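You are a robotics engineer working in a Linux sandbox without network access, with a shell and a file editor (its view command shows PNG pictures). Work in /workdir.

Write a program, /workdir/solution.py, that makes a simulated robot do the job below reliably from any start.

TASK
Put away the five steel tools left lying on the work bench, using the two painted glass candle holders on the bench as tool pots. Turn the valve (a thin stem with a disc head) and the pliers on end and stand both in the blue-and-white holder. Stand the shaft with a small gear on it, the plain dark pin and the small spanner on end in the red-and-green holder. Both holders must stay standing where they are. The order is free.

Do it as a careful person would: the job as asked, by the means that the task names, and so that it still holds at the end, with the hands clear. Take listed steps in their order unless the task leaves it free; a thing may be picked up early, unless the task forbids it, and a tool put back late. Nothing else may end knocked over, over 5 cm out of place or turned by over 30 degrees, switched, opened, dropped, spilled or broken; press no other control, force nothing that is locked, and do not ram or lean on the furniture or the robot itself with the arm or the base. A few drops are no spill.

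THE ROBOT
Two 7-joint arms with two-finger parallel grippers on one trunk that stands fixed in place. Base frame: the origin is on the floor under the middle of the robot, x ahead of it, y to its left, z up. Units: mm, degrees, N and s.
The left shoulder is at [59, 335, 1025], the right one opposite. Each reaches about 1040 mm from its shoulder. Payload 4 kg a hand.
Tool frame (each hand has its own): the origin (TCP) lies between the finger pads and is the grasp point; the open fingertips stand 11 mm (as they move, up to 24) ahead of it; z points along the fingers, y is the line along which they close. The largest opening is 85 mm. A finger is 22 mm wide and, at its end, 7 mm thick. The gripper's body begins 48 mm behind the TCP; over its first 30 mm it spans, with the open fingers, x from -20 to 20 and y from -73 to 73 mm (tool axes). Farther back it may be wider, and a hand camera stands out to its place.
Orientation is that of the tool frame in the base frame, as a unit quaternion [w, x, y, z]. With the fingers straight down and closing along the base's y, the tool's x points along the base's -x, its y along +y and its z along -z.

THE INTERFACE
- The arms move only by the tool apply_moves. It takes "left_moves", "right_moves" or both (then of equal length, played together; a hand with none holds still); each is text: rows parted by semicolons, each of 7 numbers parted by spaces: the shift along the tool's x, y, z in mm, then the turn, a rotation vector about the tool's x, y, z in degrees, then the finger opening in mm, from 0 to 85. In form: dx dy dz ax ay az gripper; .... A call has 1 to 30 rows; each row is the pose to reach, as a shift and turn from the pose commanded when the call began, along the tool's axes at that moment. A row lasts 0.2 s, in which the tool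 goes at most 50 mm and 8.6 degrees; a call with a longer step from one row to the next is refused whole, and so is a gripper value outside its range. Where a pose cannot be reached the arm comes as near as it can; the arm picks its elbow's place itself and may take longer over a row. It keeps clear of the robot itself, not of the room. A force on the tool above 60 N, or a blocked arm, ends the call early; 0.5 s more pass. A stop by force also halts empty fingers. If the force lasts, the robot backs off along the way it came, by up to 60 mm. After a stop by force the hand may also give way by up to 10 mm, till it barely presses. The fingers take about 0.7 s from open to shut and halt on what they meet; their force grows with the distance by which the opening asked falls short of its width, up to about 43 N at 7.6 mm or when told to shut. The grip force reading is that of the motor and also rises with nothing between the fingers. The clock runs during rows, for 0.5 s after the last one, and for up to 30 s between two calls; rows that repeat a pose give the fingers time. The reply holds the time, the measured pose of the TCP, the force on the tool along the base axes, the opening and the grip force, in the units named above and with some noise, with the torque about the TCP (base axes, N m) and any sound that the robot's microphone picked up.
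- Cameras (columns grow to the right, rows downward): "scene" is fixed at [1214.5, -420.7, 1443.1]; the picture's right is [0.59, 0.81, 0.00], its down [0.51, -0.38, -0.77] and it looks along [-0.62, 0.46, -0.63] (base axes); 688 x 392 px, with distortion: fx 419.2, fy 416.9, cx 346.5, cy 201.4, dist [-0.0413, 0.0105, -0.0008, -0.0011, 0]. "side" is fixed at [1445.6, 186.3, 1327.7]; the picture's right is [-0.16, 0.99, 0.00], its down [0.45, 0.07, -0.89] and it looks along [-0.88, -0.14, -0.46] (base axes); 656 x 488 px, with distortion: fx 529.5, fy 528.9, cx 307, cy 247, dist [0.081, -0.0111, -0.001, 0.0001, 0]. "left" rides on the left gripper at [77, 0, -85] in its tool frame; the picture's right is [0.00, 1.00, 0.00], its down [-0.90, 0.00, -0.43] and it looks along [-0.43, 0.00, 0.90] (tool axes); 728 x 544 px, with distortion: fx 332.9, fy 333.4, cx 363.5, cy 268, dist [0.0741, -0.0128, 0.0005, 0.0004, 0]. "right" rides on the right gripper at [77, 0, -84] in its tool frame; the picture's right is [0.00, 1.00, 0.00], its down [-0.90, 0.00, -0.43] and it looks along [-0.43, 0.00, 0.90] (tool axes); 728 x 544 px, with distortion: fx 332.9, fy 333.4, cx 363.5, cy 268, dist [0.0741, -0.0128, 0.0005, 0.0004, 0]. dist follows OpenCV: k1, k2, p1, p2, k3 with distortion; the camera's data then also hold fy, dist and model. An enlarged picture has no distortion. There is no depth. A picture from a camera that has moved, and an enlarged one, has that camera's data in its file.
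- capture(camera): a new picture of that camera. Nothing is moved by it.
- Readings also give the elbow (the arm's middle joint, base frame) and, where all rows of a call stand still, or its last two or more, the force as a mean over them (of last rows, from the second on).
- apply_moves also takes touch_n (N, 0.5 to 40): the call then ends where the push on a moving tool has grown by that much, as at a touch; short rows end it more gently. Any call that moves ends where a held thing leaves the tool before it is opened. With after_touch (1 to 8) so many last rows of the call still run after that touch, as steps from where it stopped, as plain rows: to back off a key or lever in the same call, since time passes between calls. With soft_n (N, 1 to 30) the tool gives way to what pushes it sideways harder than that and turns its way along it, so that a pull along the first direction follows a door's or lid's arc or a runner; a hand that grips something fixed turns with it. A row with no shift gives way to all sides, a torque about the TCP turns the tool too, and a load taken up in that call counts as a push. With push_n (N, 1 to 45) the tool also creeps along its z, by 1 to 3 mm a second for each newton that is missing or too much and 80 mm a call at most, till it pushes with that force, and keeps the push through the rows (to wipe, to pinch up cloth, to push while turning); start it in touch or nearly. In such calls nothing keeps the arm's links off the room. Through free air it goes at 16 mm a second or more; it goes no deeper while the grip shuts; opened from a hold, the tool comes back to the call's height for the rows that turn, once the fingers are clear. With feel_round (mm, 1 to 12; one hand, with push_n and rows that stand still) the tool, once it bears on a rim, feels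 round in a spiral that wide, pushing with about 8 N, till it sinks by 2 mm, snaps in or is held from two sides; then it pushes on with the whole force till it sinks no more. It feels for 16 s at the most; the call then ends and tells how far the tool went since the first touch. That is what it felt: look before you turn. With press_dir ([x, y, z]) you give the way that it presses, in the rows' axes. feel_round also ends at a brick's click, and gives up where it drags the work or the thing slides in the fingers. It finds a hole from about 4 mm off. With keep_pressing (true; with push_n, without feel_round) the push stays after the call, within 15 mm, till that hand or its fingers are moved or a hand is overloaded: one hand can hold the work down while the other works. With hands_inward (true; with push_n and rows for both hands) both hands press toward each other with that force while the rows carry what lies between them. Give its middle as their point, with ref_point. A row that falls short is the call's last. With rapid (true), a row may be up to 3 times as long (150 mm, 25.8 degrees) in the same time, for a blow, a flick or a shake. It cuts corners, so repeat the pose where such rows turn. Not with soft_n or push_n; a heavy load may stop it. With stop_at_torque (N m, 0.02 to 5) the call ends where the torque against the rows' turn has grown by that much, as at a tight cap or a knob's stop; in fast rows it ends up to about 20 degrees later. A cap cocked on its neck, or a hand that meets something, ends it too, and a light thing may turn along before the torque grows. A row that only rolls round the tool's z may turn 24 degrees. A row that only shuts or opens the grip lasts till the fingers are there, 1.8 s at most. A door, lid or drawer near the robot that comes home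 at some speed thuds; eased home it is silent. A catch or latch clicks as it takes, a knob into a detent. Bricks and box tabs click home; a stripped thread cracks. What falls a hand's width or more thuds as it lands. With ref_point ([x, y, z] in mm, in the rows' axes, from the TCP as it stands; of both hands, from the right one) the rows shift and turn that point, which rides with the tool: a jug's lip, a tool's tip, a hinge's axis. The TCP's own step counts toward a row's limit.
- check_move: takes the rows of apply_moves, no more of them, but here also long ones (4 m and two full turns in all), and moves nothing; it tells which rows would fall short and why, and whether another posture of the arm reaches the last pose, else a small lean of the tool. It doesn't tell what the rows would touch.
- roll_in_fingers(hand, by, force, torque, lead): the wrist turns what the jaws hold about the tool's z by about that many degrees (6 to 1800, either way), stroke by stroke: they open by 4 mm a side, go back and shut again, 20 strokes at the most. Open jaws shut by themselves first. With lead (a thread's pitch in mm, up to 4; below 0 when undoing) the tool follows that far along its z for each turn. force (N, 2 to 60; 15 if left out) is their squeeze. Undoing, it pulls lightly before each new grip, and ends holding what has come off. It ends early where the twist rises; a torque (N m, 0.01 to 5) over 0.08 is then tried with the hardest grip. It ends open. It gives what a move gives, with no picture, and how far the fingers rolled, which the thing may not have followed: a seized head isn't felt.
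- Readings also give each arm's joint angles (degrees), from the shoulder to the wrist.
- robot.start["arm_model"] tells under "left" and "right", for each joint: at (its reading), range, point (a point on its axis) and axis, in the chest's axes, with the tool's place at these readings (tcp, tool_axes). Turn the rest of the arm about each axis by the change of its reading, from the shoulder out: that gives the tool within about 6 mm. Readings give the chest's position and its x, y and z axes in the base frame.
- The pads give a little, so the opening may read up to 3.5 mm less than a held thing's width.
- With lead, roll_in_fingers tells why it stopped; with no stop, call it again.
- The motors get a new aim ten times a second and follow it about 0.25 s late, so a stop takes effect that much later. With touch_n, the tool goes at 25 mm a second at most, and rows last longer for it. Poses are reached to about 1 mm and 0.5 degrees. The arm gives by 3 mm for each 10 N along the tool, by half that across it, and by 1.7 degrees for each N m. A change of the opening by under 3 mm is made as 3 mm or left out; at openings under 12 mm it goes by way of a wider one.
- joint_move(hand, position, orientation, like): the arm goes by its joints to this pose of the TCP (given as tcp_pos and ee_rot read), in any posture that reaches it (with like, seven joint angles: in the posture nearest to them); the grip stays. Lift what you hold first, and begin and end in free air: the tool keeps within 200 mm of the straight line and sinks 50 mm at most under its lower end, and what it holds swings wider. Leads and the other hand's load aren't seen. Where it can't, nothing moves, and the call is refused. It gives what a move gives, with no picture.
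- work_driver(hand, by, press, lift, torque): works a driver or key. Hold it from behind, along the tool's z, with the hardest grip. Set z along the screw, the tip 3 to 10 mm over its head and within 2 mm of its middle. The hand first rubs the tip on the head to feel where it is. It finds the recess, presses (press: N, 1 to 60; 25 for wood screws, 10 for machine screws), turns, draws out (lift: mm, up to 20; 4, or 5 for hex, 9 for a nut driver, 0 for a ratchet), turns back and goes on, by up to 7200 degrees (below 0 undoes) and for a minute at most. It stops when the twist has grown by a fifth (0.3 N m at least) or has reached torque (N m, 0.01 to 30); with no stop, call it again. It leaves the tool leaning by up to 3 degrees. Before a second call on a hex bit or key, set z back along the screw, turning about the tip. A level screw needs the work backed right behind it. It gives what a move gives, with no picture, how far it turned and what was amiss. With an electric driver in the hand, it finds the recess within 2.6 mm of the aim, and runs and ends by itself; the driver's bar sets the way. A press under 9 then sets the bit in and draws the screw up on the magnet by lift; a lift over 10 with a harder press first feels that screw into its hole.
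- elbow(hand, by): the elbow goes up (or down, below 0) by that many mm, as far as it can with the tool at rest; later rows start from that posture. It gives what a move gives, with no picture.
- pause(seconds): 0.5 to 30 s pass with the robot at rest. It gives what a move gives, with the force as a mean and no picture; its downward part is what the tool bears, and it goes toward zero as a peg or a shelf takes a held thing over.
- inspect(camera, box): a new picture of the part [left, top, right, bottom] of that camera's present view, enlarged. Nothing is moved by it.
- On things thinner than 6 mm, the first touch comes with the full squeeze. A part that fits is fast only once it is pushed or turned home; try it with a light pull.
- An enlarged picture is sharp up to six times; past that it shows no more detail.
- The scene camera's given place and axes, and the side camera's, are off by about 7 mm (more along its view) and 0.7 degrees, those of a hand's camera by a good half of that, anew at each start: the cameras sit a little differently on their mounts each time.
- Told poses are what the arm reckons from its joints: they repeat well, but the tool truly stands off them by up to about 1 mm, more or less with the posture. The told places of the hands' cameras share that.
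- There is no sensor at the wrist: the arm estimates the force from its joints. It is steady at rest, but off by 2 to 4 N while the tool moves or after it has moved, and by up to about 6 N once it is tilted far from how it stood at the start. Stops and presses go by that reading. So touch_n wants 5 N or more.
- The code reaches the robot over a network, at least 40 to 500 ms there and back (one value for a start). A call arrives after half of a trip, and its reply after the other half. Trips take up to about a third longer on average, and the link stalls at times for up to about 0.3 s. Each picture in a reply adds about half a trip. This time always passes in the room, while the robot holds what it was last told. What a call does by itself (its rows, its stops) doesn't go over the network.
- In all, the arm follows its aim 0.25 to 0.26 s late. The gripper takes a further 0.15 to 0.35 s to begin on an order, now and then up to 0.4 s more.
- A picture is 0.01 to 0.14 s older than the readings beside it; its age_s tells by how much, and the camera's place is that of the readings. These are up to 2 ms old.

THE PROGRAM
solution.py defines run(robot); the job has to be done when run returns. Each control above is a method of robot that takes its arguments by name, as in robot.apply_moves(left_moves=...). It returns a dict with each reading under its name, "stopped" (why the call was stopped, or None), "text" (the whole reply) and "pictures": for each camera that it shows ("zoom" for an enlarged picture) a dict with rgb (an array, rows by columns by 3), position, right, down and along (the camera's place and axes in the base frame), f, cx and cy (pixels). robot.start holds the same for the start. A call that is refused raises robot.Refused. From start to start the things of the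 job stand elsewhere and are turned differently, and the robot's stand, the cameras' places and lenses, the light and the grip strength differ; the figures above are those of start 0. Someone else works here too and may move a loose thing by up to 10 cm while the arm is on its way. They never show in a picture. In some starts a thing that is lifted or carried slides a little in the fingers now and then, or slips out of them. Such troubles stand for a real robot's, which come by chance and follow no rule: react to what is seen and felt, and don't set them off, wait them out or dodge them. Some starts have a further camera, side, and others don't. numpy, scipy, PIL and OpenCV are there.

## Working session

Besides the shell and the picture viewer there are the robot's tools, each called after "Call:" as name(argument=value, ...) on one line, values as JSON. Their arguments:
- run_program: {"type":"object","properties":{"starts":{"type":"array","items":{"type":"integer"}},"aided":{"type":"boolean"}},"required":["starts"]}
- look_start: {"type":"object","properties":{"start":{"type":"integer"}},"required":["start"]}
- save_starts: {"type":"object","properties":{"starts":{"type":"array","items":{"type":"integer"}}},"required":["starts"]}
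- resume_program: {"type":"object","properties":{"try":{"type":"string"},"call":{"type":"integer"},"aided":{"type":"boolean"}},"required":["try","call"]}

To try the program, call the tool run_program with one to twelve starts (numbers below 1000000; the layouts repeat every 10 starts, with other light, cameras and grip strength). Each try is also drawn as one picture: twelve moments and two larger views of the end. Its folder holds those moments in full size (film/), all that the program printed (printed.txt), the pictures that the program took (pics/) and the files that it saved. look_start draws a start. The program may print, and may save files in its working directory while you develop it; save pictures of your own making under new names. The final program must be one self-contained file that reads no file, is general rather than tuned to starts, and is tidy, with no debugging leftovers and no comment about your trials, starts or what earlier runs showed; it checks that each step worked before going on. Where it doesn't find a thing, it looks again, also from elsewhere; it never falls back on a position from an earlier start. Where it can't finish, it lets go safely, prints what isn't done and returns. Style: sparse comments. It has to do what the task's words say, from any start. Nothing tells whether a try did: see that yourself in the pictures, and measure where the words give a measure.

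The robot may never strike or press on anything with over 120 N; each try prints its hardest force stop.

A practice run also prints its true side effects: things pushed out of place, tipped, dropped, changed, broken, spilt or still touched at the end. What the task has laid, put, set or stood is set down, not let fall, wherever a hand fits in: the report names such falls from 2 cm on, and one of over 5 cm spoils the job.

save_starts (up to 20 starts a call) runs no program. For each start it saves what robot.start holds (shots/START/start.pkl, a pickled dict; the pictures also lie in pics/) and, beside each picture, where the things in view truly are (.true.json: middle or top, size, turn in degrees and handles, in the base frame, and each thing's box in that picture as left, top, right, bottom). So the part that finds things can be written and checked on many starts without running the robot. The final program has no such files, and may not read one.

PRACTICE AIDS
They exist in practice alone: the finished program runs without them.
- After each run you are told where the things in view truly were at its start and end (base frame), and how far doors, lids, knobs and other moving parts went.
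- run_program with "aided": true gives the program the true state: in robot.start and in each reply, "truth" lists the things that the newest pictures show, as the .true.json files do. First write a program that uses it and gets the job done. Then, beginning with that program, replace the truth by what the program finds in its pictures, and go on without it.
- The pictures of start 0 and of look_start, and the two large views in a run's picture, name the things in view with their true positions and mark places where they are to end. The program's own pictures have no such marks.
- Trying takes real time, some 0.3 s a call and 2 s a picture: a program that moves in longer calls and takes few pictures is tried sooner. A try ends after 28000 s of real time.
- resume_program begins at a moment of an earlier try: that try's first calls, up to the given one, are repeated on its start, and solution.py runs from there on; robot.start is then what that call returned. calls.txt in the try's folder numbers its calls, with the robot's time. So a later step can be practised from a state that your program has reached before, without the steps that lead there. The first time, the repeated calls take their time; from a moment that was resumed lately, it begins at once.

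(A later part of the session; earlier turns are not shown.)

```bash
cd /workdir && wc -l src/* dev/* 2>/dev/null; cat src/00* src/10_geo.py
```

```text
   150 src/10_geo.py
   202 src/20_arm.py
   149 src/30_view.py
   199 src/40_find.py
   273 src/50_plan.py
   274 src/60_job.py
    39 dev/base.py
    39 dev/base0.py
    17 dev/build.py
   111 dev/cam.py
    25 dev/e1.py
    35 dev/e2.py
    96 dev/e3.py
    18 dev/e4.py
   120 dev/geo.py
    43 dev/kin.py
     2 dev/lg.sh
     9 dev/lib.py
    17 dev/mont.py
    51 dev/rec.py
    24 dev/replay.py
    28 dev/sim.py
    12 dev/t1.py
    20 dev/t10.py
    41 dev/t11.py
    17 dev/t12.py
    25 dev/t2.py
    24 dev/t3.py
    20 dev/t4.py
    16 dev/t5.py
    13 dev/t6.py
    14 dev/t7.py
    11 dev/t8.py
    11 dev/t9.py
  2145 total
from dataclasses import dataclass
import numpy as np
from scipy.spatial.transform import Rotation as Rot

UP = np.array([0., 0, 1])


def unit(v):
    return v / np.linalg.norm(v, axis=-1, keepdims=True)


def heading(degrees):
    a = np.radians(degrees)
    return np.array([np.cos(a), np.sin(a), 0])


def turn(axis, degrees):
    return Rot.from_rotvec(np.multiply.outer(degrees, axis), degrees=True).as_matrix()


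def pose(rot, pos):
    T = np.eye(4)
    T[:3, :3], T[:3, 3] = rot, pos
    return T


def shifted(T, by):
    return pose(T[:3, :3], T[:3, 3] + by)


def carry(T, points):
    return points @ np.swapaxes(T[..., :3, :3], -1, -2) + T[..., None, :3, 3]


def loft(sections, half_thickness=None, sides=12):
    """Convex pieces along x between sections (x, y, half width); round unless a thickness is given."""
    a = np.arange(sides) * 2 * np.pi / sides
    if half_thickness:
        rings = [np.array([[x, y + i * r, k * half_thickness] for i, k in ((1, 1), (-1, 1), (-1, -1), (1, -1))]) for x, y, r in sections]
    else:
        rings = [np.column_stack([np.full(sides, x), y + r * np.cos(a), r * np.sin(a)]) for x, y, r in sections]
    return [np.array(pair, float) for pair in zip(rings, rings[1:]) if pair[0][0, 0] != pair[1][0, 0]]


def mirrored(pieces):
    return pieces + [p * [1, -1, 1] for p in pieces]


def skin(pieces, step=5):
    out = []
    for a, b in pieces:
        n = int(np.linalg.norm(b - a, axis=1).max() / step) + 2
        out += [a + t * (b - a) for t in np.linspace(0, 1, n)]
    points = np.vstack(out)
    return points[np.unique(np.round(points / 3.5), axis=0, return_index=True)[1]]


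@dataclass(eq=False)
class Tool:
    """A tool's long axis is its x. A grip is (end that goes down, x of the pinch, width there, cost)."""
    name: str
    holder: str
    shape: object
    height: float
    least: float
    grips: list
    middle_grips: list
    offsets: tuple
    slots: tuple
    leans: tuple = (35, 45, 25, 15, 7, 0, -7)
    gapes: tuple = (0,)
    slope: float = 0
    flat: bool = False
    symmetric: bool = False
    stands: bool = False

    def __post_init__(self):
        self.pose, self.last_seen, self.stored = None, None, False
        self.reshape(0)
        self.half = self.points[:, 0].max()

    def reshape(self, gape):
        self.gape, self.pieces = gape, self.shape(gape) if callable(self.shape) else self.shape
        self.points = skin(self.pieces)

    def lying(self, x, y, yaw, bench):
        return pose(turn(UP, yaw) @ turn([0, 1, 0], self.slope), [x, y, bench + self.height])


def pliers(gape):
    R, rivet = turn(UP, gape / 2), np.array([-44, 0, 0])
    handle = loft([(-26, 5, 3.2), (-10, 7, 3.2), (10, 10.8, 3.2), (30, 13.6, 3), (50, 14.6, 3), (78, 14.3, 2.8)])
    jaw = loft([(-78, -2.2, 2.3), (-64, -4.5, 4.5), (-54, -4.8, 4.9)], 4)
    return loft([(-54, 0, 9.7), (-35, 0, 9.7), (-26, 0, 7.5)], 4) + mirrored([(p - rivet) @ R.T + rivet for p in handle + jaw])


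def make_tools():
    spanner = (loft([(-34, 0, 11.8), (-27, 0, 11.2), (-16, 0, 5), (49, 0, 4.5)], 2)
               + mirrored(loft([(-49, 6.7, 1), (-43, 8.2, 2.5), (-34, 8.7, 3.1)], 2)))
    pin = loft([(-46.5, 0, 4.5), (46.5, 0, 4.5)])
    shaft = loft([(-56.5, 0, 4.5), (-44, 0, 4.5), (-44, 0, 3.8), (-14, 0, 3.8), (-14, 0, 6), (-10, 0, 6), (-10, 0, 11.5),
                  (8.5, 0, 11.5), (8.5, 0, 6), (16, 0, 6), (16, 0, 4), (56.5, 0, 4)])
    valve = loft([(-54, 0, 17.5), (-51, 0, 17.5), (-47.5, 0, 10), (-42.5, 0, 3.8), (-35, 0, 2.9), (54, 0, 2.8)], sides=16)
    return [
        Tool('spanner', 'red', spanner, height=2, least=0.53, grips=[(1, -33, 23.6, 0), (-1, 37, 9.3, 0)], middle_grips=[(-4, 10)],
             offsets=(20, 17, 14), slots=(-35, 45), flat=True),
        Tool('pin', 'red', pin, height=4.6, least=0.58, grips=[(1, -37, 9, 0), (-1, 37, 9, 0)], middle_grips=[(0, 9)],
             offsets=(18, 15, 12), slots=(-35, 45), symmetric=True),
        Tool('gear shaft', 'red', shaft, height=11.5, least=0.37, grips=[(1, -40, 9, 0), (-1, 40, 9, 0)], middle_grips=[(-30, 9), (30, 9)],
             offsets=(12, 9), slots=(185,), symmetric=True),
        Tool('valve', 'blue', valve, height=10.2, least=0.45, grips=[(-1, 32, 6, 0)], middle_grips=[(-22, 6)],
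             offsets=(-8,), slots=(-20,), slope=8, stands=True),
        Tool('pliers', 'blue', pliers, height=4, least=0.4, grips=[(-1, 12, 31, 0), (-1, 22, 32.5, 1.5)], middle_grips=[(-42, 19.4)],
             offsets=(17, 14), slots=(-20,), leans=(7, 15, 25, 0, 35), gapes=(0, 4, 8, 13, 20, 27), flat=True)]


class Holder:
    HEIGHT, FLOOR = 75, 6

    def __init__(self, name, scale):
        self.name, self.centre = name, None
        self.levels = np.array([0., 4, 14, 28, 48, 75])
        self.radii = np.array([31., 33.5, 37, 39, 38.2, 35]) * scale
        self.mouth = self.radii[-1] - 3
        rings = loft([(z, 0, r) for z, r in zip(self.levels, self.radii)], sides=32)
        self.pieces = [np.vstack(rings)[..., [1, 2, 0]]]

    def distance(self, points):
        d = points - self.centre
        z = d[..., 2]
        wall = np.abs(np.hypot(d[..., 0], d[..., 1]) - np.interp(z, self.levels, self.radii) + 1.5) - 1.5
        return np.where(z > self.HEIGHT, np.hypot(np.maximum(wall, 0), z - self.HEIGHT), wall)


def tip_ahead(opening):
    return 24 - 57 * (1 - np.sqrt(1 - (opening / 114 - 0.093) ** 2))


def hand_balls(opening):
    """The hand as balls (x, y, z, radius) in the tool frame."""
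    y, tip = opening / 2, tip_ahead(opening)
    side = [(x, y + k, tip - 1, 1) for x in (-10, -3, 3, 10) for k in (1, 6)]
    side += [(k * (11 - r), y + r, tip - back, r) for k in (-1, 0, 1) for back, r in ((4, 3.5), (9, 3.5), (14, 3.8), (20, 4.2), (26, 5), (33, 6))]
    for t in np.linspace(0, 1, 4):
        side += [(x, (1 - t) * (y + 12) + t * (50 + y / 4), (1 - t) * (tip - 46) - t * 68, 11) for x in (-8, 8)]
    side += [(x, k, -62, 14) for x in (-6, 6) for k in (10, 30)] + [(0, 45, -85, 22), (0, 18, -90, 26)]
    side = np.array(side, float)
    body = [(0, 0, -112, 40), (0, 0, -145, 46), (0, 0, -185, 48), (0, 0, -230, 48), (0, 0, -275, 50), (0, 0, -310, 52),
            (82, 0, -94, 21), (58, 0, -112, 14), (-42, 0, -120, 22)]
    return np.vstack([side, side * [1, -1, 1, 1], body])cat: 'src/00*': No such file or directory
```

```bash
cd /workdir && cat src/20_arm.py src/30_view.py
```

```text
import numpy as np
from scipy.spatial.transform import Rotation as Rot

WRIST = 310
REACH = 716
CAMERA = np.array([77., 0, -85])


class Trouble(Exception):
    pass


class Refusal(Trouble):
    pass


class Chain:
    """Kinematics of one arm, for many postures at once."""
    SEEDS = np.radians([[0, 40, -40, 80, j5, j6, j7] for j5 in (-120, 0, 120) for j6 in (-55, 55) for j7 in (-100, 100)])

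    def __init__(self, model, chest, axes):
        A = np.array(axes, float).T
        self.at = np.radians(model['at'])
        self.low, self.high = np.radians(model['range']).T
        self.point = np.array(model['point']) @ A.T + chest
        self.axis = unit(np.array(model['axis']) @ A.T)
        self.tool = pose(Rot.from_matrix(A @ np.array(model['tool_axes']).T).as_matrix(), A @ model['tcp'] + chest)
        self.skew = [np.cross(np.eye(3), a) for a in self.axis]
        self.shoulder = self.point[1]

    def forward(self, q):
        T = np.tile(np.eye(4), (len(q), 1, 1))
        R, t, points, axes = T[:, :3, :3], T[:, :3, 3], [], []
        for i, K in enumerate(self.skew):
            points.append(R @ self.point[i] + t)
            axes.append(R @ self.axis[i])
            a = (q[:, i] - self.at[i])[:, None, None]
            R = R @ (np.eye(3) + np.sin(a) * K + (1 - np.cos(a)) * (K @ K))
            t = points[-1] - R @ self.point[i]
        T[:, :3, :3], T[:, :3, 3] = R, t
        return T @ self.tool, np.stack(points, 1), np.stack(axes, 1)

    def solve(self, goal, q, steps=14, elbow=None):
        for k in range(steps):
            T, points, axes = self.forward(q)
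            e = np.hstack([(goal[..., :3, 3] - T[:, :3, 3]) / 300,
                           Rot.from_matrix(goal[..., :3, :3] @ T[:, :3, :3].transpose(0, 2, 1)).as_rotvec()])
            size = np.linalg.norm(e, axis=1)
            e *= np.minimum(1, 0.5 / (size + 1e-9))[:, None]
            J = np.concatenate([np.cross(axes, T[:, None, :3, 3] - points) / 300, axes], 2)
            pull = np.zeros(q.shape)
            if elbow is not None and k < steps - 6:
                pull[:, 2] = 0.25 * (elbow - q[:, 2])
            Jt = J.transpose(0, 2, 1)
            step = J @ np.linalg.solve(Jt @ J + 5e-4 * np.eye(6), e[..., None] - Jt @ pull[..., None])
            q = np.clip(q + pull + step[..., 0], self.low + 0.05, self.high - 0.05)
        return q, size < 0.005

    def stretch(self, T):
        return np.linalg.norm(T[..., :3, 3] - WRIST * T[..., :3, 2] - self.shoulder, axis=-1)

    def drawn_in(self, T, reach=REACH):
        d = T[:3, 3] - WRIST * T[:3, 2] - self.shoulder
        flat = np.hypot(d[0], d[1])
        return shifted(T, -d * [1, 1, 0] / flat * max(0, flat - np.sqrt(max(reach ** 2 - d[2] ** 2, 0))))

    def postures(self, poses, near):
        """Postures at the first pose from which straight moves lead through the others: (cost, first, last), best first."""
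        seeds = np.vstack([near, np.tile(self.SEEDS, (3, 1))])
        elbow = np.radians(np.r_[-40, np.repeat([-60, -35, -10], len(self.SEEDS))])
        first, ok = self.solve(poses[0], seeds, 32, elbow)
        first = first[ok]
        q, cost = first, self.strain(first)
        for T in between(poses, 45)[1:]:
            if not len(q):
                break
            nxt, ok = self.solve(T, q, 6)
            ok &= np.abs(nxt - q).max(1) < 0.6
            first, q, cost = first[ok], nxt[ok], np.maximum(cost, self.strain(nxt))[ok]
        cost = cost + 0.6 * np.linalg.norm(first - near, axis=1)
        out = []
        for i in np.argsort(cost):
            if all(np.abs(first[i] - f).max() > 0.2 for _, f, _ in out):
                out.append((cost[i], first[i], q[i]))
        return out

    def strain(self, q):
        room = np.minimum(q - self.low, self.high - q)
        limits = np.maximum(0, 0.4 - room).sum(1) * 12
        straight_wrist = np.maximum(0, 0.35 - np.abs(q[:, 5])) * 8
        return limits + straight_wrist + np.abs(q[:, 2] + 0.6) + 10 * np.maximum(0, np.abs(q[:, 0]) - 1.4)

    def balls(self, q, opening, held=None):
        """Centres and radii of balls that cover forearm, hand and held points, which may have pivoted."""
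        T, joints, _ = self.forward(q)
        hand = hand_balls(opening)
        if held is not None:
            hand = np.vstack([hand, np.c_[held, 6 + 0.2 * np.linalg.norm(held - [0, 0, 20], axis=1)]])
        links = [joints[:, a] + t * (joints[:, b] - joints[:, a]) for a, b in ((1, 3), (3, 5)) for t in (0.4, 0.6, 0.8, 1)]
        return np.concatenate([carry(T, hand[:, :3]), np.stack(links, 1)], 1), np.r_[hand[:, 3], np.full(len(links), 58)]


def between(poses, step):
    out = [poses[0]]
    for a, b in zip(poses, poses[1:]):
        rotation = Rot.from_matrix(b[:3, :3] @ a[:3, :3].T).as_rotvec()
        n = int(max(np.linalg.norm(b[:3, 3] - a[:3, 3]), 200 * np.linalg.norm(rotation)) / step) + 1
        out += [pose(Rot.from_rotvec(t * rotation).as_matrix() @ a[:3, :3], a[:3, 3] + t * (b[:3, 3] - a[:3, 3]))
                for t in np.arange(1, n + 1) / n]
    return np.array(out)


class Arm:
    def __init__(self, robot, name, readings):
        self.robot, self.name, self.readings = robot, name, readings
        self.side = 1 if name == 'left' else -1
        self.chain = Chain(robot.start['arm_model'][name], np.array(robot.start['chest position']), robot.start['chest axes'])
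        self.opening, self.mount = 85, np.zeros(6)
        self.tool, self.held = None, None
        self.first = robot.start['pictures'][name]
        self.camera = np.linalg.inv(self.pose) @ pose(np.column_stack([self.first[k] for k in ('right', 'down', 'along')]), self.first['position'])

    def read(self, key):
        return np.array(self.readings[f'{self.name}_{key}'], float)

    @property
    def pose(self):
        return pose(Rot.from_quat(np.roll(self.read('ee_rot'), -1)).as_matrix(), self.read('tcp_pos'))

    @property
    def joints(self):
        return np.radians(self.read('joint angles'))

    @property
    def width(self):
        return float(self.read('width'))

    def call(self, control, **arguments):
        try:
            reply = control(**arguments)
        except self.robot.Refused as why:
            raise Refusal(f'a move was refused ({why})')
        self.readings.update(reply)
        if self.tool is not None and self.opening == 0 and (self.width < 1.5 or 'left the tool' in (reply['stopped'] or '')):
            raise Trouble(f'the {self.tool.name} slipped')
        return reply['stopped']

    def picture(self, target=None, radius=0):
        """The hand camera's picture, or its enlarged part round a target."""
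        if target is None:
            return self.robot.capture(camera=self.name)['pictures'][self.name]
        c = carry(np.linalg.inv(self.pose @ self.camera), target[None])[0]
        size, scale = np.array(self.first['rgb'].shape[1::-1]), self.first['f'] / max(c[2], 50)
        half = size * np.clip(radius * scale / size[1], 0.1, 0.5)
        middle = np.clip(c[:2] * scale + [self.first['cx'], self.first['cy']], half, size - half)
        return self.robot.inspect(camera=self.name, box=[int(v) for v in (*(middle - half), *(middle + half))])['pictures']['zoom']

    def rows(self, rows, **options):
        text = ';'.join(' '.join(f'{v:.2f}' for v in (*row, self.opening)) for row in rows)
        return self.call(self.robot.apply_moves, **{f'{self.name}_moves': text}, **options)

    def line(self, goal, step=25, **options):
        """Goes straight to the pose; tells why it was stopped, if it was."""
        while True:
            d = np.linalg.inv(self.pose) @ goal
            move = np.r_[d[:3, 3], Rot.from_matrix(d[:3, :3]).as_rotvec(degrees=True)]
            n = int(max(np.linalg.norm(move[:3]) / step, np.linalg.norm(move[3:]) / 5)) + 1
            before = self.pose
            stopped = self.rows([move * (i + 1) / n for i in range(min(n, 30))], **options)
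            if stopped or n <= 30:
                return stopped
            if np.abs(self.pose - before).max() < 0.3:
                return 'the arm makes no way'

    def go(self, goal, step=25, **options):
        stopped = self.line(goal, step, **options)
        if stopped or np.linalg.norm(self.pose[:3, 3] - goal[:3, 3]) > 6:
            raise Trouble(f'the {self.name} hand fell short ({stopped})')

    def nudge(self, by):
        return self.rows([np.r_[by @ self.pose[:3, :3], 0, 0, 0]])

    def fingers(self, opening):
        self.opening = min(opening, 85)
        return self.rows(np.zeros((2, 6)))

    def wait(self, seconds):
        self.call(self.robot.pause, seconds=seconds)

    def swing(self, q, goal=None):
        if goal is None:
            goal = self.chain.forward(q[None])[0][0]
        stopped = self.call(self.robot.joint_move, hand=self.name, position=goal[:3, 3].tolist(), like=np.degrees(q).tolist(),
                            orientation=np.roll(Rot.from_matrix(goal[:3, :3]).as_quat(), 1).tolist())
        if stopped:
            raise Trouble(f'the {self.name} arm was stopped ({stopped})')


def camera_at(place, azimuth, tilt, roll):
    """Hand pose with its camera at a place; the fingers lean from straight down toward the azimuth."""
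    R = turn(UP, azimuth) @ turn([0, -1, 0], tilt) @ np.diag([-1., 1, -1]) @ turn(UP, roll)
    return pose(R, np.array(place) - R @ CAMERA)
import cv2
import numpy as np
from scipy.optimize import least_squares
from scipy.spatial.transform import Rotation as Rot


def ramp(x, low, high):
    return np.clip((x - low) / (high - low), 0, 1)


def grid(xs, ys, z):
    X, Y = np.meshgrid(xs, ys, indexing='ij')
    return np.stack([X, Y, np.full(X.shape, z)], -1).astype(np.float32)


def lookup(image, px):
    flat = px.reshape(-1, 2).astype(np.float32)
    block = np.resize(flat, (-(-len(flat) // 1024), 1024, 2))
    out = cv2.remap(image, block, None, cv2.INTER_LINEAR, borderMode=cv2.BORDER_REPLICATE)
    return out.reshape(-1, *image.shape[2:])[:len(flat)].reshape(*px.shape[:-1], *image.shape[2:])


class View:
    """A hand camera's picture; the mount is the camera's offset (mm, degrees) from its told pose."""

    def __init__(self, picture, hand, mount):
        self.rgb, self.hand = picture['rgb'], hand
        self.focal = np.array([picture['f'], picture.get('fy', picture['f'])], float)
        self.middle = np.array([picture['cx'], picture['cy']], float)
        self.dist = np.array(picture.get('dist', np.zeros(5)), float)
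        self.told_pos = np.array(picture['position'], float)
        self.told_rot = Rot.from_matrix(np.column_stack([picture[k] for k in ('right', 'down', 'along')])).as_matrix()
        self.set_mount(mount)
        self.free = np.ones(self.rgb.shape[:2], np.float32)
        self.free[[0, -1]] = self.free[:, [0, -1]] = 0

    def set_mount(self, mount):
        self.pos = self.told_pos + self.told_rot @ mount[:3]
        self.rot = self.told_rot @ Rot.from_rotvec(mount[3:], degrees=True).as_matrix()

    def project(self, points):
        c = (points - self.pos) @ self.rot
        depth = np.maximum(c[..., 2], 1e-3)
        x, y = np.clip(c[..., 0] / depth, -1.6, 1.6), np.clip(c[..., 1] / depth, -1.6, 1.6)
        k1, k2, p1, p2 = self.dist[:4]
        r = x * x + y * y
        g = 1 + r * (k1 + r * k2)
        return np.stack([x * g + 2 * p1 * x * y + p2 * (r + 2 * x * x),
                         y * g + p1 * (r + 2 * y * y) + 2 * p2 * x * y], -1) * self.focal + self.middle

    def scale(self, points):
        return self.focal[0] / np.maximum((points - self.pos) @ self.rot[:, 2], 20)

    def rays(self, points):
        c = (points - self.pos) @ self.rot
        return c / c[:, 2:]

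    def on_plane(self, rays, z):
        d = rays @ self.rot.T
        return self.pos[:2] + d[:, :2] * ((z - self.pos[2]) / d[:, 2:])

    def hide(self, centres, radii):
        for px, r in zip(self.project(centres), radii * self.scale(centres)):
            cv2.circle(self.free, (int(px[0]), int(px[1])), int(r), 0, -1)

    def sample(self, image, points):
        px = self.project(points)
        return lookup(image, px), lookup(self.free, px) > 0.99

    def bench_colours(self, bench):
        colours, seen = self.sample(self.rgb, grid(np.arange(600, 900, 4.), np.arange(-600, 600, 4.), bench))
        return colours[seen]

    def set_wood(self, wood):
        """Sorts pixels by brightness and colour ratios against the bench's; shadows hardly change the ratios."""
        log = np.log(cv2.GaussianBlur(self.rgb.astype(np.float32), (0, 0), 0.6) + 6) - np.log(wood + 6).astype(np.float32)
        like = (np.abs(log[..., 2] - log[..., 0]) < 0.13) & (np.abs(log[..., 1]) < 0.6)
        if like.mean() > 0.05:
            log -= np.median(log[like], 0)
        light, blue, green = log[..., :2].mean(-1), log[..., 2] - log[..., 0], log[..., 1] - log[..., 0]
        self.colour = np.dstack([np.maximum(light, -1.2) * 0.7, blue * ramp(light, -2.2, -1.2)])
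        brown = ramp(0.12 * light - green, 0.06, 0.16) * ramp(-light, 0.15, 0.4)
        dark = ramp(2.5 * np.maximum(blue - 0.03, 0) - light, 0.45, 0.9)
        self.maps = {'steel': np.maximum(ramp(blue, 0.1, 0.3), dark * (1 - brown)), 'red': brown,
                     'blue': np.maximum(ramp(blue, 0.06, 0.2), ramp(-blue, 0.1, 0.3) * ramp(light, -0.45, -0.3)),
                     'wood': ramp(-np.abs(blue), -0.2, -0.12) * ramp(light, -0.8, -0.6) * ramp(-np.abs(green), -0.08, -0.055)}


def texture(view, points, fine):
    grey, seen = view.sample(np.log(view.rgb.mean(-1, dtype=np.float32) + 12), points)
    return cv2.GaussianBlur(grey, (0, 0), fine) - cv2.GaussianBlur(grey, (0, 0), 5), seen


def peak(three):
    a, b, c = three
    return 0.5 * (a - c) / min(a - 2 * b + c, -1e-9)


class Calibration:
    """Both hand cameras' mounts and the bench's height, from patches of the bench seen in several views."""
    SPREAD = np.tile([3, 3, 6, 0.5, 0.5, 0.5], 2)

    def __init__(self, views):
        self.views = views
        self.x = np.r_[np.zeros(12), max(np.arange(680., 921, 8), key=self.agreement)]
        for reach, scale in ((20, 2.0), (6, 0.6), (3, 0.35)):
            self.match(reach)
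            self.fit(scale)

    def mount(self, hand):
        return self.x[:6] if hand == 'left' else self.x[6:12]

    def agreement(self, z):
        maps = [texture(v, grid(np.arange(560, 960, 4.), np.arange(-560, 560, 4.), z), 1.2) for v in self.views]
        t = np.array([np.clip(m, -0.1, 0.1) * seen for m, seen in maps])
        own = (t ** 2).sum(0)
        return (t.sum(0) ** 2 - own).sum() / ((own * (sum(seen.astype(int) for _, seen in maps) - 1)).sum() + 1e-9)

    def match(self, reach, half=14):
        points = grid(np.arange(480, 1000.), np.arange(-650, 650.), self.x[12])
        maps = [texture(v, points, 1.0) for v in self.views]
        wide = half + reach
        inner = [cv2.erode(seen.astype(np.uint8), np.ones((2 * wide + 3,) * 2, np.uint8), borderValue=0) for _, seen in maps]
        self.pairs = []
        for a, b in ((a, b) for a in range(len(maps)) for b in range(a)):
            corners = cv2.goodFeaturesToTrack(np.clip(maps[a][0], -0.08, 0.08), 60, 0.01, 18, mask=inner[a] & inner[b], blockSize=11)
            found = []
            for j, i in [] if corners is None else corners[:, 0].astype(int):
                score = cv2.matchTemplate(maps[b][0][i - wide:i + wide + 1, j - wide:j + wide + 1],
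                                          maps[a][0][i - half:i + half + 1, j - half:j + half + 1], cv2.TM_CCOEFF_NORMED)
                m, n = np.unravel_index(score.argmax(), score.shape)
                if score[m, n] > 0.7 and 0 < m < 2 * reach and 0 < n < 2 * reach:
                    shift = [m - reach + peak(score[m - 1:m + 2, n]), n - reach + peak(score[m, n - 1:n + 2]), 0]
                    found.append((points[i, j], points[i, j] + shift))
            if found:
                found, va, vb = np.array(found), self.views[a], self.views[b]
                self.pairs.append((va, va.rays(found[:, 0]), vb, vb.rays(found[:, 1])))
        if sum(len(p[1]) for p in self.pairs) < 60:
            raise Trouble('the bench top was not found')

    def fit(self, scale=0.35, felt_height=None):
        def misfit(x):
            self.x = x if felt_height is None else np.r_[x[:12], felt_height]
            for v in self.views:
                v.set_mount(self.mount(v.hand))
            gaps = [(va.on_plane(ra, self.x[12]) - vb.on_plane(rb, self.x[12])).ravel() for va, ra, vb, rb in self.pairs]
            return np.concatenate(gaps + [x[:12] / self.SPREAD * scale * 0.5])

        misfit(least_squares(misfit, self.x, loss='cauchy', f_scale=scale, x_scale=np.r_[self.SPREAD, 4]).x)
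```

```bash
cd /workdir && cat src/40_find.py
```

```text
import cv2
import numpy as np


class Outline:
    """The silhouette of a thing in one view, for scoring poses near the one it was drawn at."""

    def __init__(self, view, pieces, T, spacing=2.5):
        self.view = view
        hulls, points, normals, owner = [], [], [], []
        for k, piece in enumerate(pieces):
            corners = piece.reshape(-1, 3)
            px = view.project(carry(T, corners)).astype(np.float32)
            order = cv2.convexHull(px, returnPoints=False)[:, 0]
            ends, edge = corners[order], np.roll(px[order], -1, 0) - px[order]
            length = np.linalg.norm(edge, axis=1) + 1e-6
            outward = edge[:, ::-1] * [1, -1] / length[:, None]
            hulls.append((outward, (outward * px[order]).sum(1)))
            along = np.r_[0, np.cumsum(length)]
            at = np.linspace(0, along[-1], int(along[-1] / view.scale(T[:3, 3]) / spacing) + 2)[:-1] + 1e-3
            i = np.minimum(np.searchsorted(along, at) - 1, len(order) - 1)
            points.append(ends[i] + ((at - along[i]) / length[i])[:, None] * (np.roll(ends, -1, 0) - ends)[i])
            normals.append(outward[i])
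            owner.append(np.full(len(i), k))
        points, normals, owner = np.vstack(points), np.vstack(normals), np.concatenate(owner)
        beside = view.project(carry(T, points)) + normals * view.scale(T[:3, 3])
        keep = np.ones(len(points), bool)
        for k, (outward, offset) in enumerate(hulls):
            keep &= (owner == k) | ((beside @ outward.T - offset).max(1) > 0)
        keep[0] = True
        self.points, self.normals = points[keep], normals[keep]
        self.pixel = view.scale(T[:3, 3])

    def contrast(self, poses, gap, kind):
        """Per pose and point: how plain the edge is, and whether it is in sight."""
        px = self.view.project(carry(poses, self.points))
        step = self.normals * max(gap * self.pixel, 1.3)
        image = self.view.maps.get(kind, self.view.colour)
        if gap * self.pixel > 3:
            image = cv2.GaussianBlur(image, (0, 0), gap * self.pixel / 3)
        d = lookup(image, px - step) - lookup(image, px + step)
        if kind not in self.view.maps:
            d = np.tanh(np.linalg.norm(d, axis=-1) / 0.22)
        seen = lookup(self.view.free, px) > 0.99
        return d * seen, seen


def fit(views, pieces, place, start, spans, steps, kind, pull=0.0, spacing=2.5):
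    """Searches the parameters of place() on a grid round the start, then finely. Gives parameters, quality, share seen."""
    x, steps = np.array(start, float), np.array(steps, float)
    axes = [np.arange(-int(s / d), int(s / d) + 1) * d for s, d in zip(spans, steps)]
    tries = x + np.stack(np.meshgrid(*axes, indexing='ij'), -1).reshape(-1, len(x))
    cloud = np.random.default_rng(0).normal(size=(160, len(x))) * (np.arange(160) > 0)[:, None]
    for gap, width in ((2.2, 0.6), (1.6, 0.45), (1.1, 0.3), (0.8, 0.18), (0.6, 0.1), (0.6, 0)):
        outlines = [Outline(v, pieces, place(x[None])[0], spacing) for v in views]
        score = []
        for part in np.array_split(tries, len(tries) // 2000 + 1):
            poses = place(part)
            sums = np.sum([[c.sum(1) for c in o.contrast(poses, gap, kind)] for o in outlines], 0)
            total = sum(len(o.points) for o in outlines)
            score.append((sums[0] + 0.3 * (total - sums[1])) / total - pull * np.abs((part - start) / steps).sum(1))
        x = tries[np.concatenate(score).argmax()]
        tries = x + cloud * steps * width
    good, seen = np.sum([[c.sum() for c in o.contrast(place(x[None]), 1.5, kind)] for o in outlines], 0)
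    return x, good / max(seen, 1), seen / total


def poses_of(rot, pos):
    T = np.tile(np.eye(4), (len(pos), 1, 1))
    T[:, :3, :3], T[:, :3, 3] = rot, pos
    return T


def fused(views, kind, points):
    samples = [v.sample(v.maps[kind], points) for v in views]
    count = sum(seen.astype(np.float32) for _, seen in samples)
    return sum(m * seen for m, seen in samples) / np.maximum(count, 1), count


def peaks(score, count, radius):
    score = score.copy()
    for _ in range(count):
        i, j = np.unravel_index(score.argmax(), score.shape)
        yield i, j, float(score[i, j])
        cv2.circle(score, (int(j), int(i)), radius, -9, -1)


def in_sight(views, point):
    return [v for v in views if lookup(v.free, v.project(point + np.array([[30, 0, 0], [-30, 0, 0], [0, 30, 0], [0, -30, 0]]))).any()]


def area(near, span, step):
    if near is None:
        return np.arange(440, 1040, step), np.arange(-720, 720, step)
    return np.arange(near[0] - span, near[0] + span, step), np.arange(near[1] - span, near[1] + span, step)


class BenchMap:
    """How far places are from the bench's edge, and from things other than the tools."""
    STEP = 4

    def __init__(self, views, bench):
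        self.points = grid(*area(None, 0, self.STEP), bench)
        self.wood = (fused(views, 'wood', self.points)[0] > 0.7).astype(np.uint8)
        _, labels, stats, _ = cv2.connectedComponentsWithStats(cv2.morphologyEx(self.wood, cv2.MORPH_OPEN, np.ones((9, 9))))
        top = (labels == 1 + stats[1:, cv2.CC_STAT_AREA].argmax()).astype(np.uint8)
        cv2.fillConvexPoly(top, cv2.convexHull(cv2.findNonZero(top)), 1)
        self.top, self.bare = self.distances(np.maximum.accumulate(top, 0)), None

    def distances(self, mask):
        return cv2.distanceTransform(mask, cv2.DIST_L2, 5) * self.STEP

    def discount_tools(self, scene):
        self.bare = self.distances(cv2.medianBlur(self.wood, 3) | (scene.to_tools(self.points) < 24))

    def at(self, image, points):
        return lookup(image, (points - self.points[0, 0])[..., 1::-1] / self.STEP)


def lying_tools(views, tool, bench, top, near=None, span=200, count=6, step=1.5):
    """Places where the tool may lie: (quality, pose), best first."""
    xs, ys = area(near, span, step)
    points = grid(xs, ys, bench + tool.height)
    steel = fused(views, 'steel', points)[0]
    n = int((tool.half + 14) / step)
    best, yaws = np.full(steel.shape, -9, np.float32), np.zeros(steel.shape)
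    for yaw in range(0, 360, 4):
        shape = np.zeros((2 * n + 1,) * 2, np.uint8)
        for piece in tool.pieces:
            corners = (piece.reshape(-1, 3) @ turn(UP, yaw).T)[:, 1::-1] / step + n
            cv2.fillConvexPoly(shape, cv2.convexHull(np.round(corners * 16).astype(np.int32)), 1, shift=4)
        band = cv2.dilate(shape, cv2.getStructuringElement(cv2.MORPH_ELLIPSE, (9, 9))) - shape
        score = cv2.filter2D(steel, -1, (shape / shape.sum() - band / band.sum()).astype(np.float32), borderType=cv2.BORDER_CONSTANT)
        yaws[score > best] = yaw
        best = np.maximum(best, score)

    def place(x):
        return poses_of(turn(UP, x[:, 2]) @ turn([0, 1, 0], tool.slope), np.c_[x[:, :2], np.full(len(x), bench + tool.height)])

    found = []
    for i, j, score in peaks(best * (top.at(top.top, points) > 0), count, 25):
        seeing = in_sight(views, np.array([xs[i], ys[j], bench]))
        if score > 0.25 and seeing:
            fits = [fit(seeing, tool.pieces, place, [xs[i], ys[j], yaws[i, j] + flip], [3, 3, 3], [1.5, 1.5, 1.5], 'steel') for flip in (0, 180)]
            x, quality, seen = max(fits, key=lambda f: f[1])
            found.append((quality * min(1, seen * len(seeing) / 0.75), place(x[None])[0]))
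    return sorted(found, key=lambda f: -f[0])


def fit_holder(views, holder, bench, near, span):
    def place(x):
        return poses_of(np.eye(3), np.c_[x, np.full(len(x), bench)])

    x, quality, seen = fit(views, holder.pieces, place, near[:2], [span, span], [2, 2], 'edge', spacing=4)
    T = place(x[None])
    edges = [Outline(v, holder.pieces, T[0], 4).contrast(T, 2.5, holder.name) for v in views]
    tint = sum(e.sum() for e, _ in edges) / max(sum(s.sum() for _, s in edges), 1)
    return min(quality, tint) * min(1, seen * len(views) / 0.5), T[0, :3, 3]


def standing_holder(views, holder, bench, near=None, span=170, step=3.):
    """The best place for the holder: (quality, middle of its foot)."""
    xs, ys = area(near, span, step)
    n = int(75 / step)
    r = np.hypot(*np.mgrid[-n:n + 1, -n:n + 1]) * step
    wall, around = (np.abs(r - 33) < 4).astype(np.float32), (r > 55) & (r < 75)
    kernel = wall / wall.sum() - 0.6 * (around / around.sum()).astype(np.float32)
    score = 9
    for z in (12, 40, 68):
        points = grid(xs, ys, bench + z)
        tint = fused(views, holder.name, points)[0]
        if holder.name == 'blue':
            tint = tint * (1 - fused(views, 'red', points)[0])
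        score = np.minimum(score, cv2.filter2D(tint, -1, kernel))
    found = [(0, None)]
    for i, j, _ in peaks(score, 6, 14):
        seeing = in_sight(views, np.array([xs[i], ys[j], bench + 40]))
        if seeing:
            found.append(fit_holder(seeing, holder, bench, np.array([xs[i], ys[j]]), 12))
    return max(found, key=lambda f: f[0])


def fit_held(view, tool, hand, held, pinch):
    """Fits slides along the pads and a pivot between them: (quality, the tool's pose in the hand)."""
    slides = np.array([held[:3, 0], np.cross(held[:3, 0], [0, 1, 0])])

    def in_hand(x):
        R = turn([0, 1, 0], x[:, 2])
        return poses_of(R, pinch - R @ pinch + x[:, :2] @ slides) @ held

    def attempt(pivot, spans):
        x, quality, seen = fit([view], tool.pieces, lambda x: hand @ in_hand(x), [0, 0, pivot], spans, [2, 2, 2], 'steel', pull=0.004)
        log('held', x, round(quality, 2), round(seen, 2))  #D
        return quality * min(1, seen / 0.4), in_hand(x[None])[0]

    best = attempt(0, (12, 8, 12))
    if best[0] < tool.least:
        best = max([best] + [attempt(pivot, (24, 14, 10)) for pivot in range(-60, 61, 20)], key=lambda f: f[0])
    return best
```

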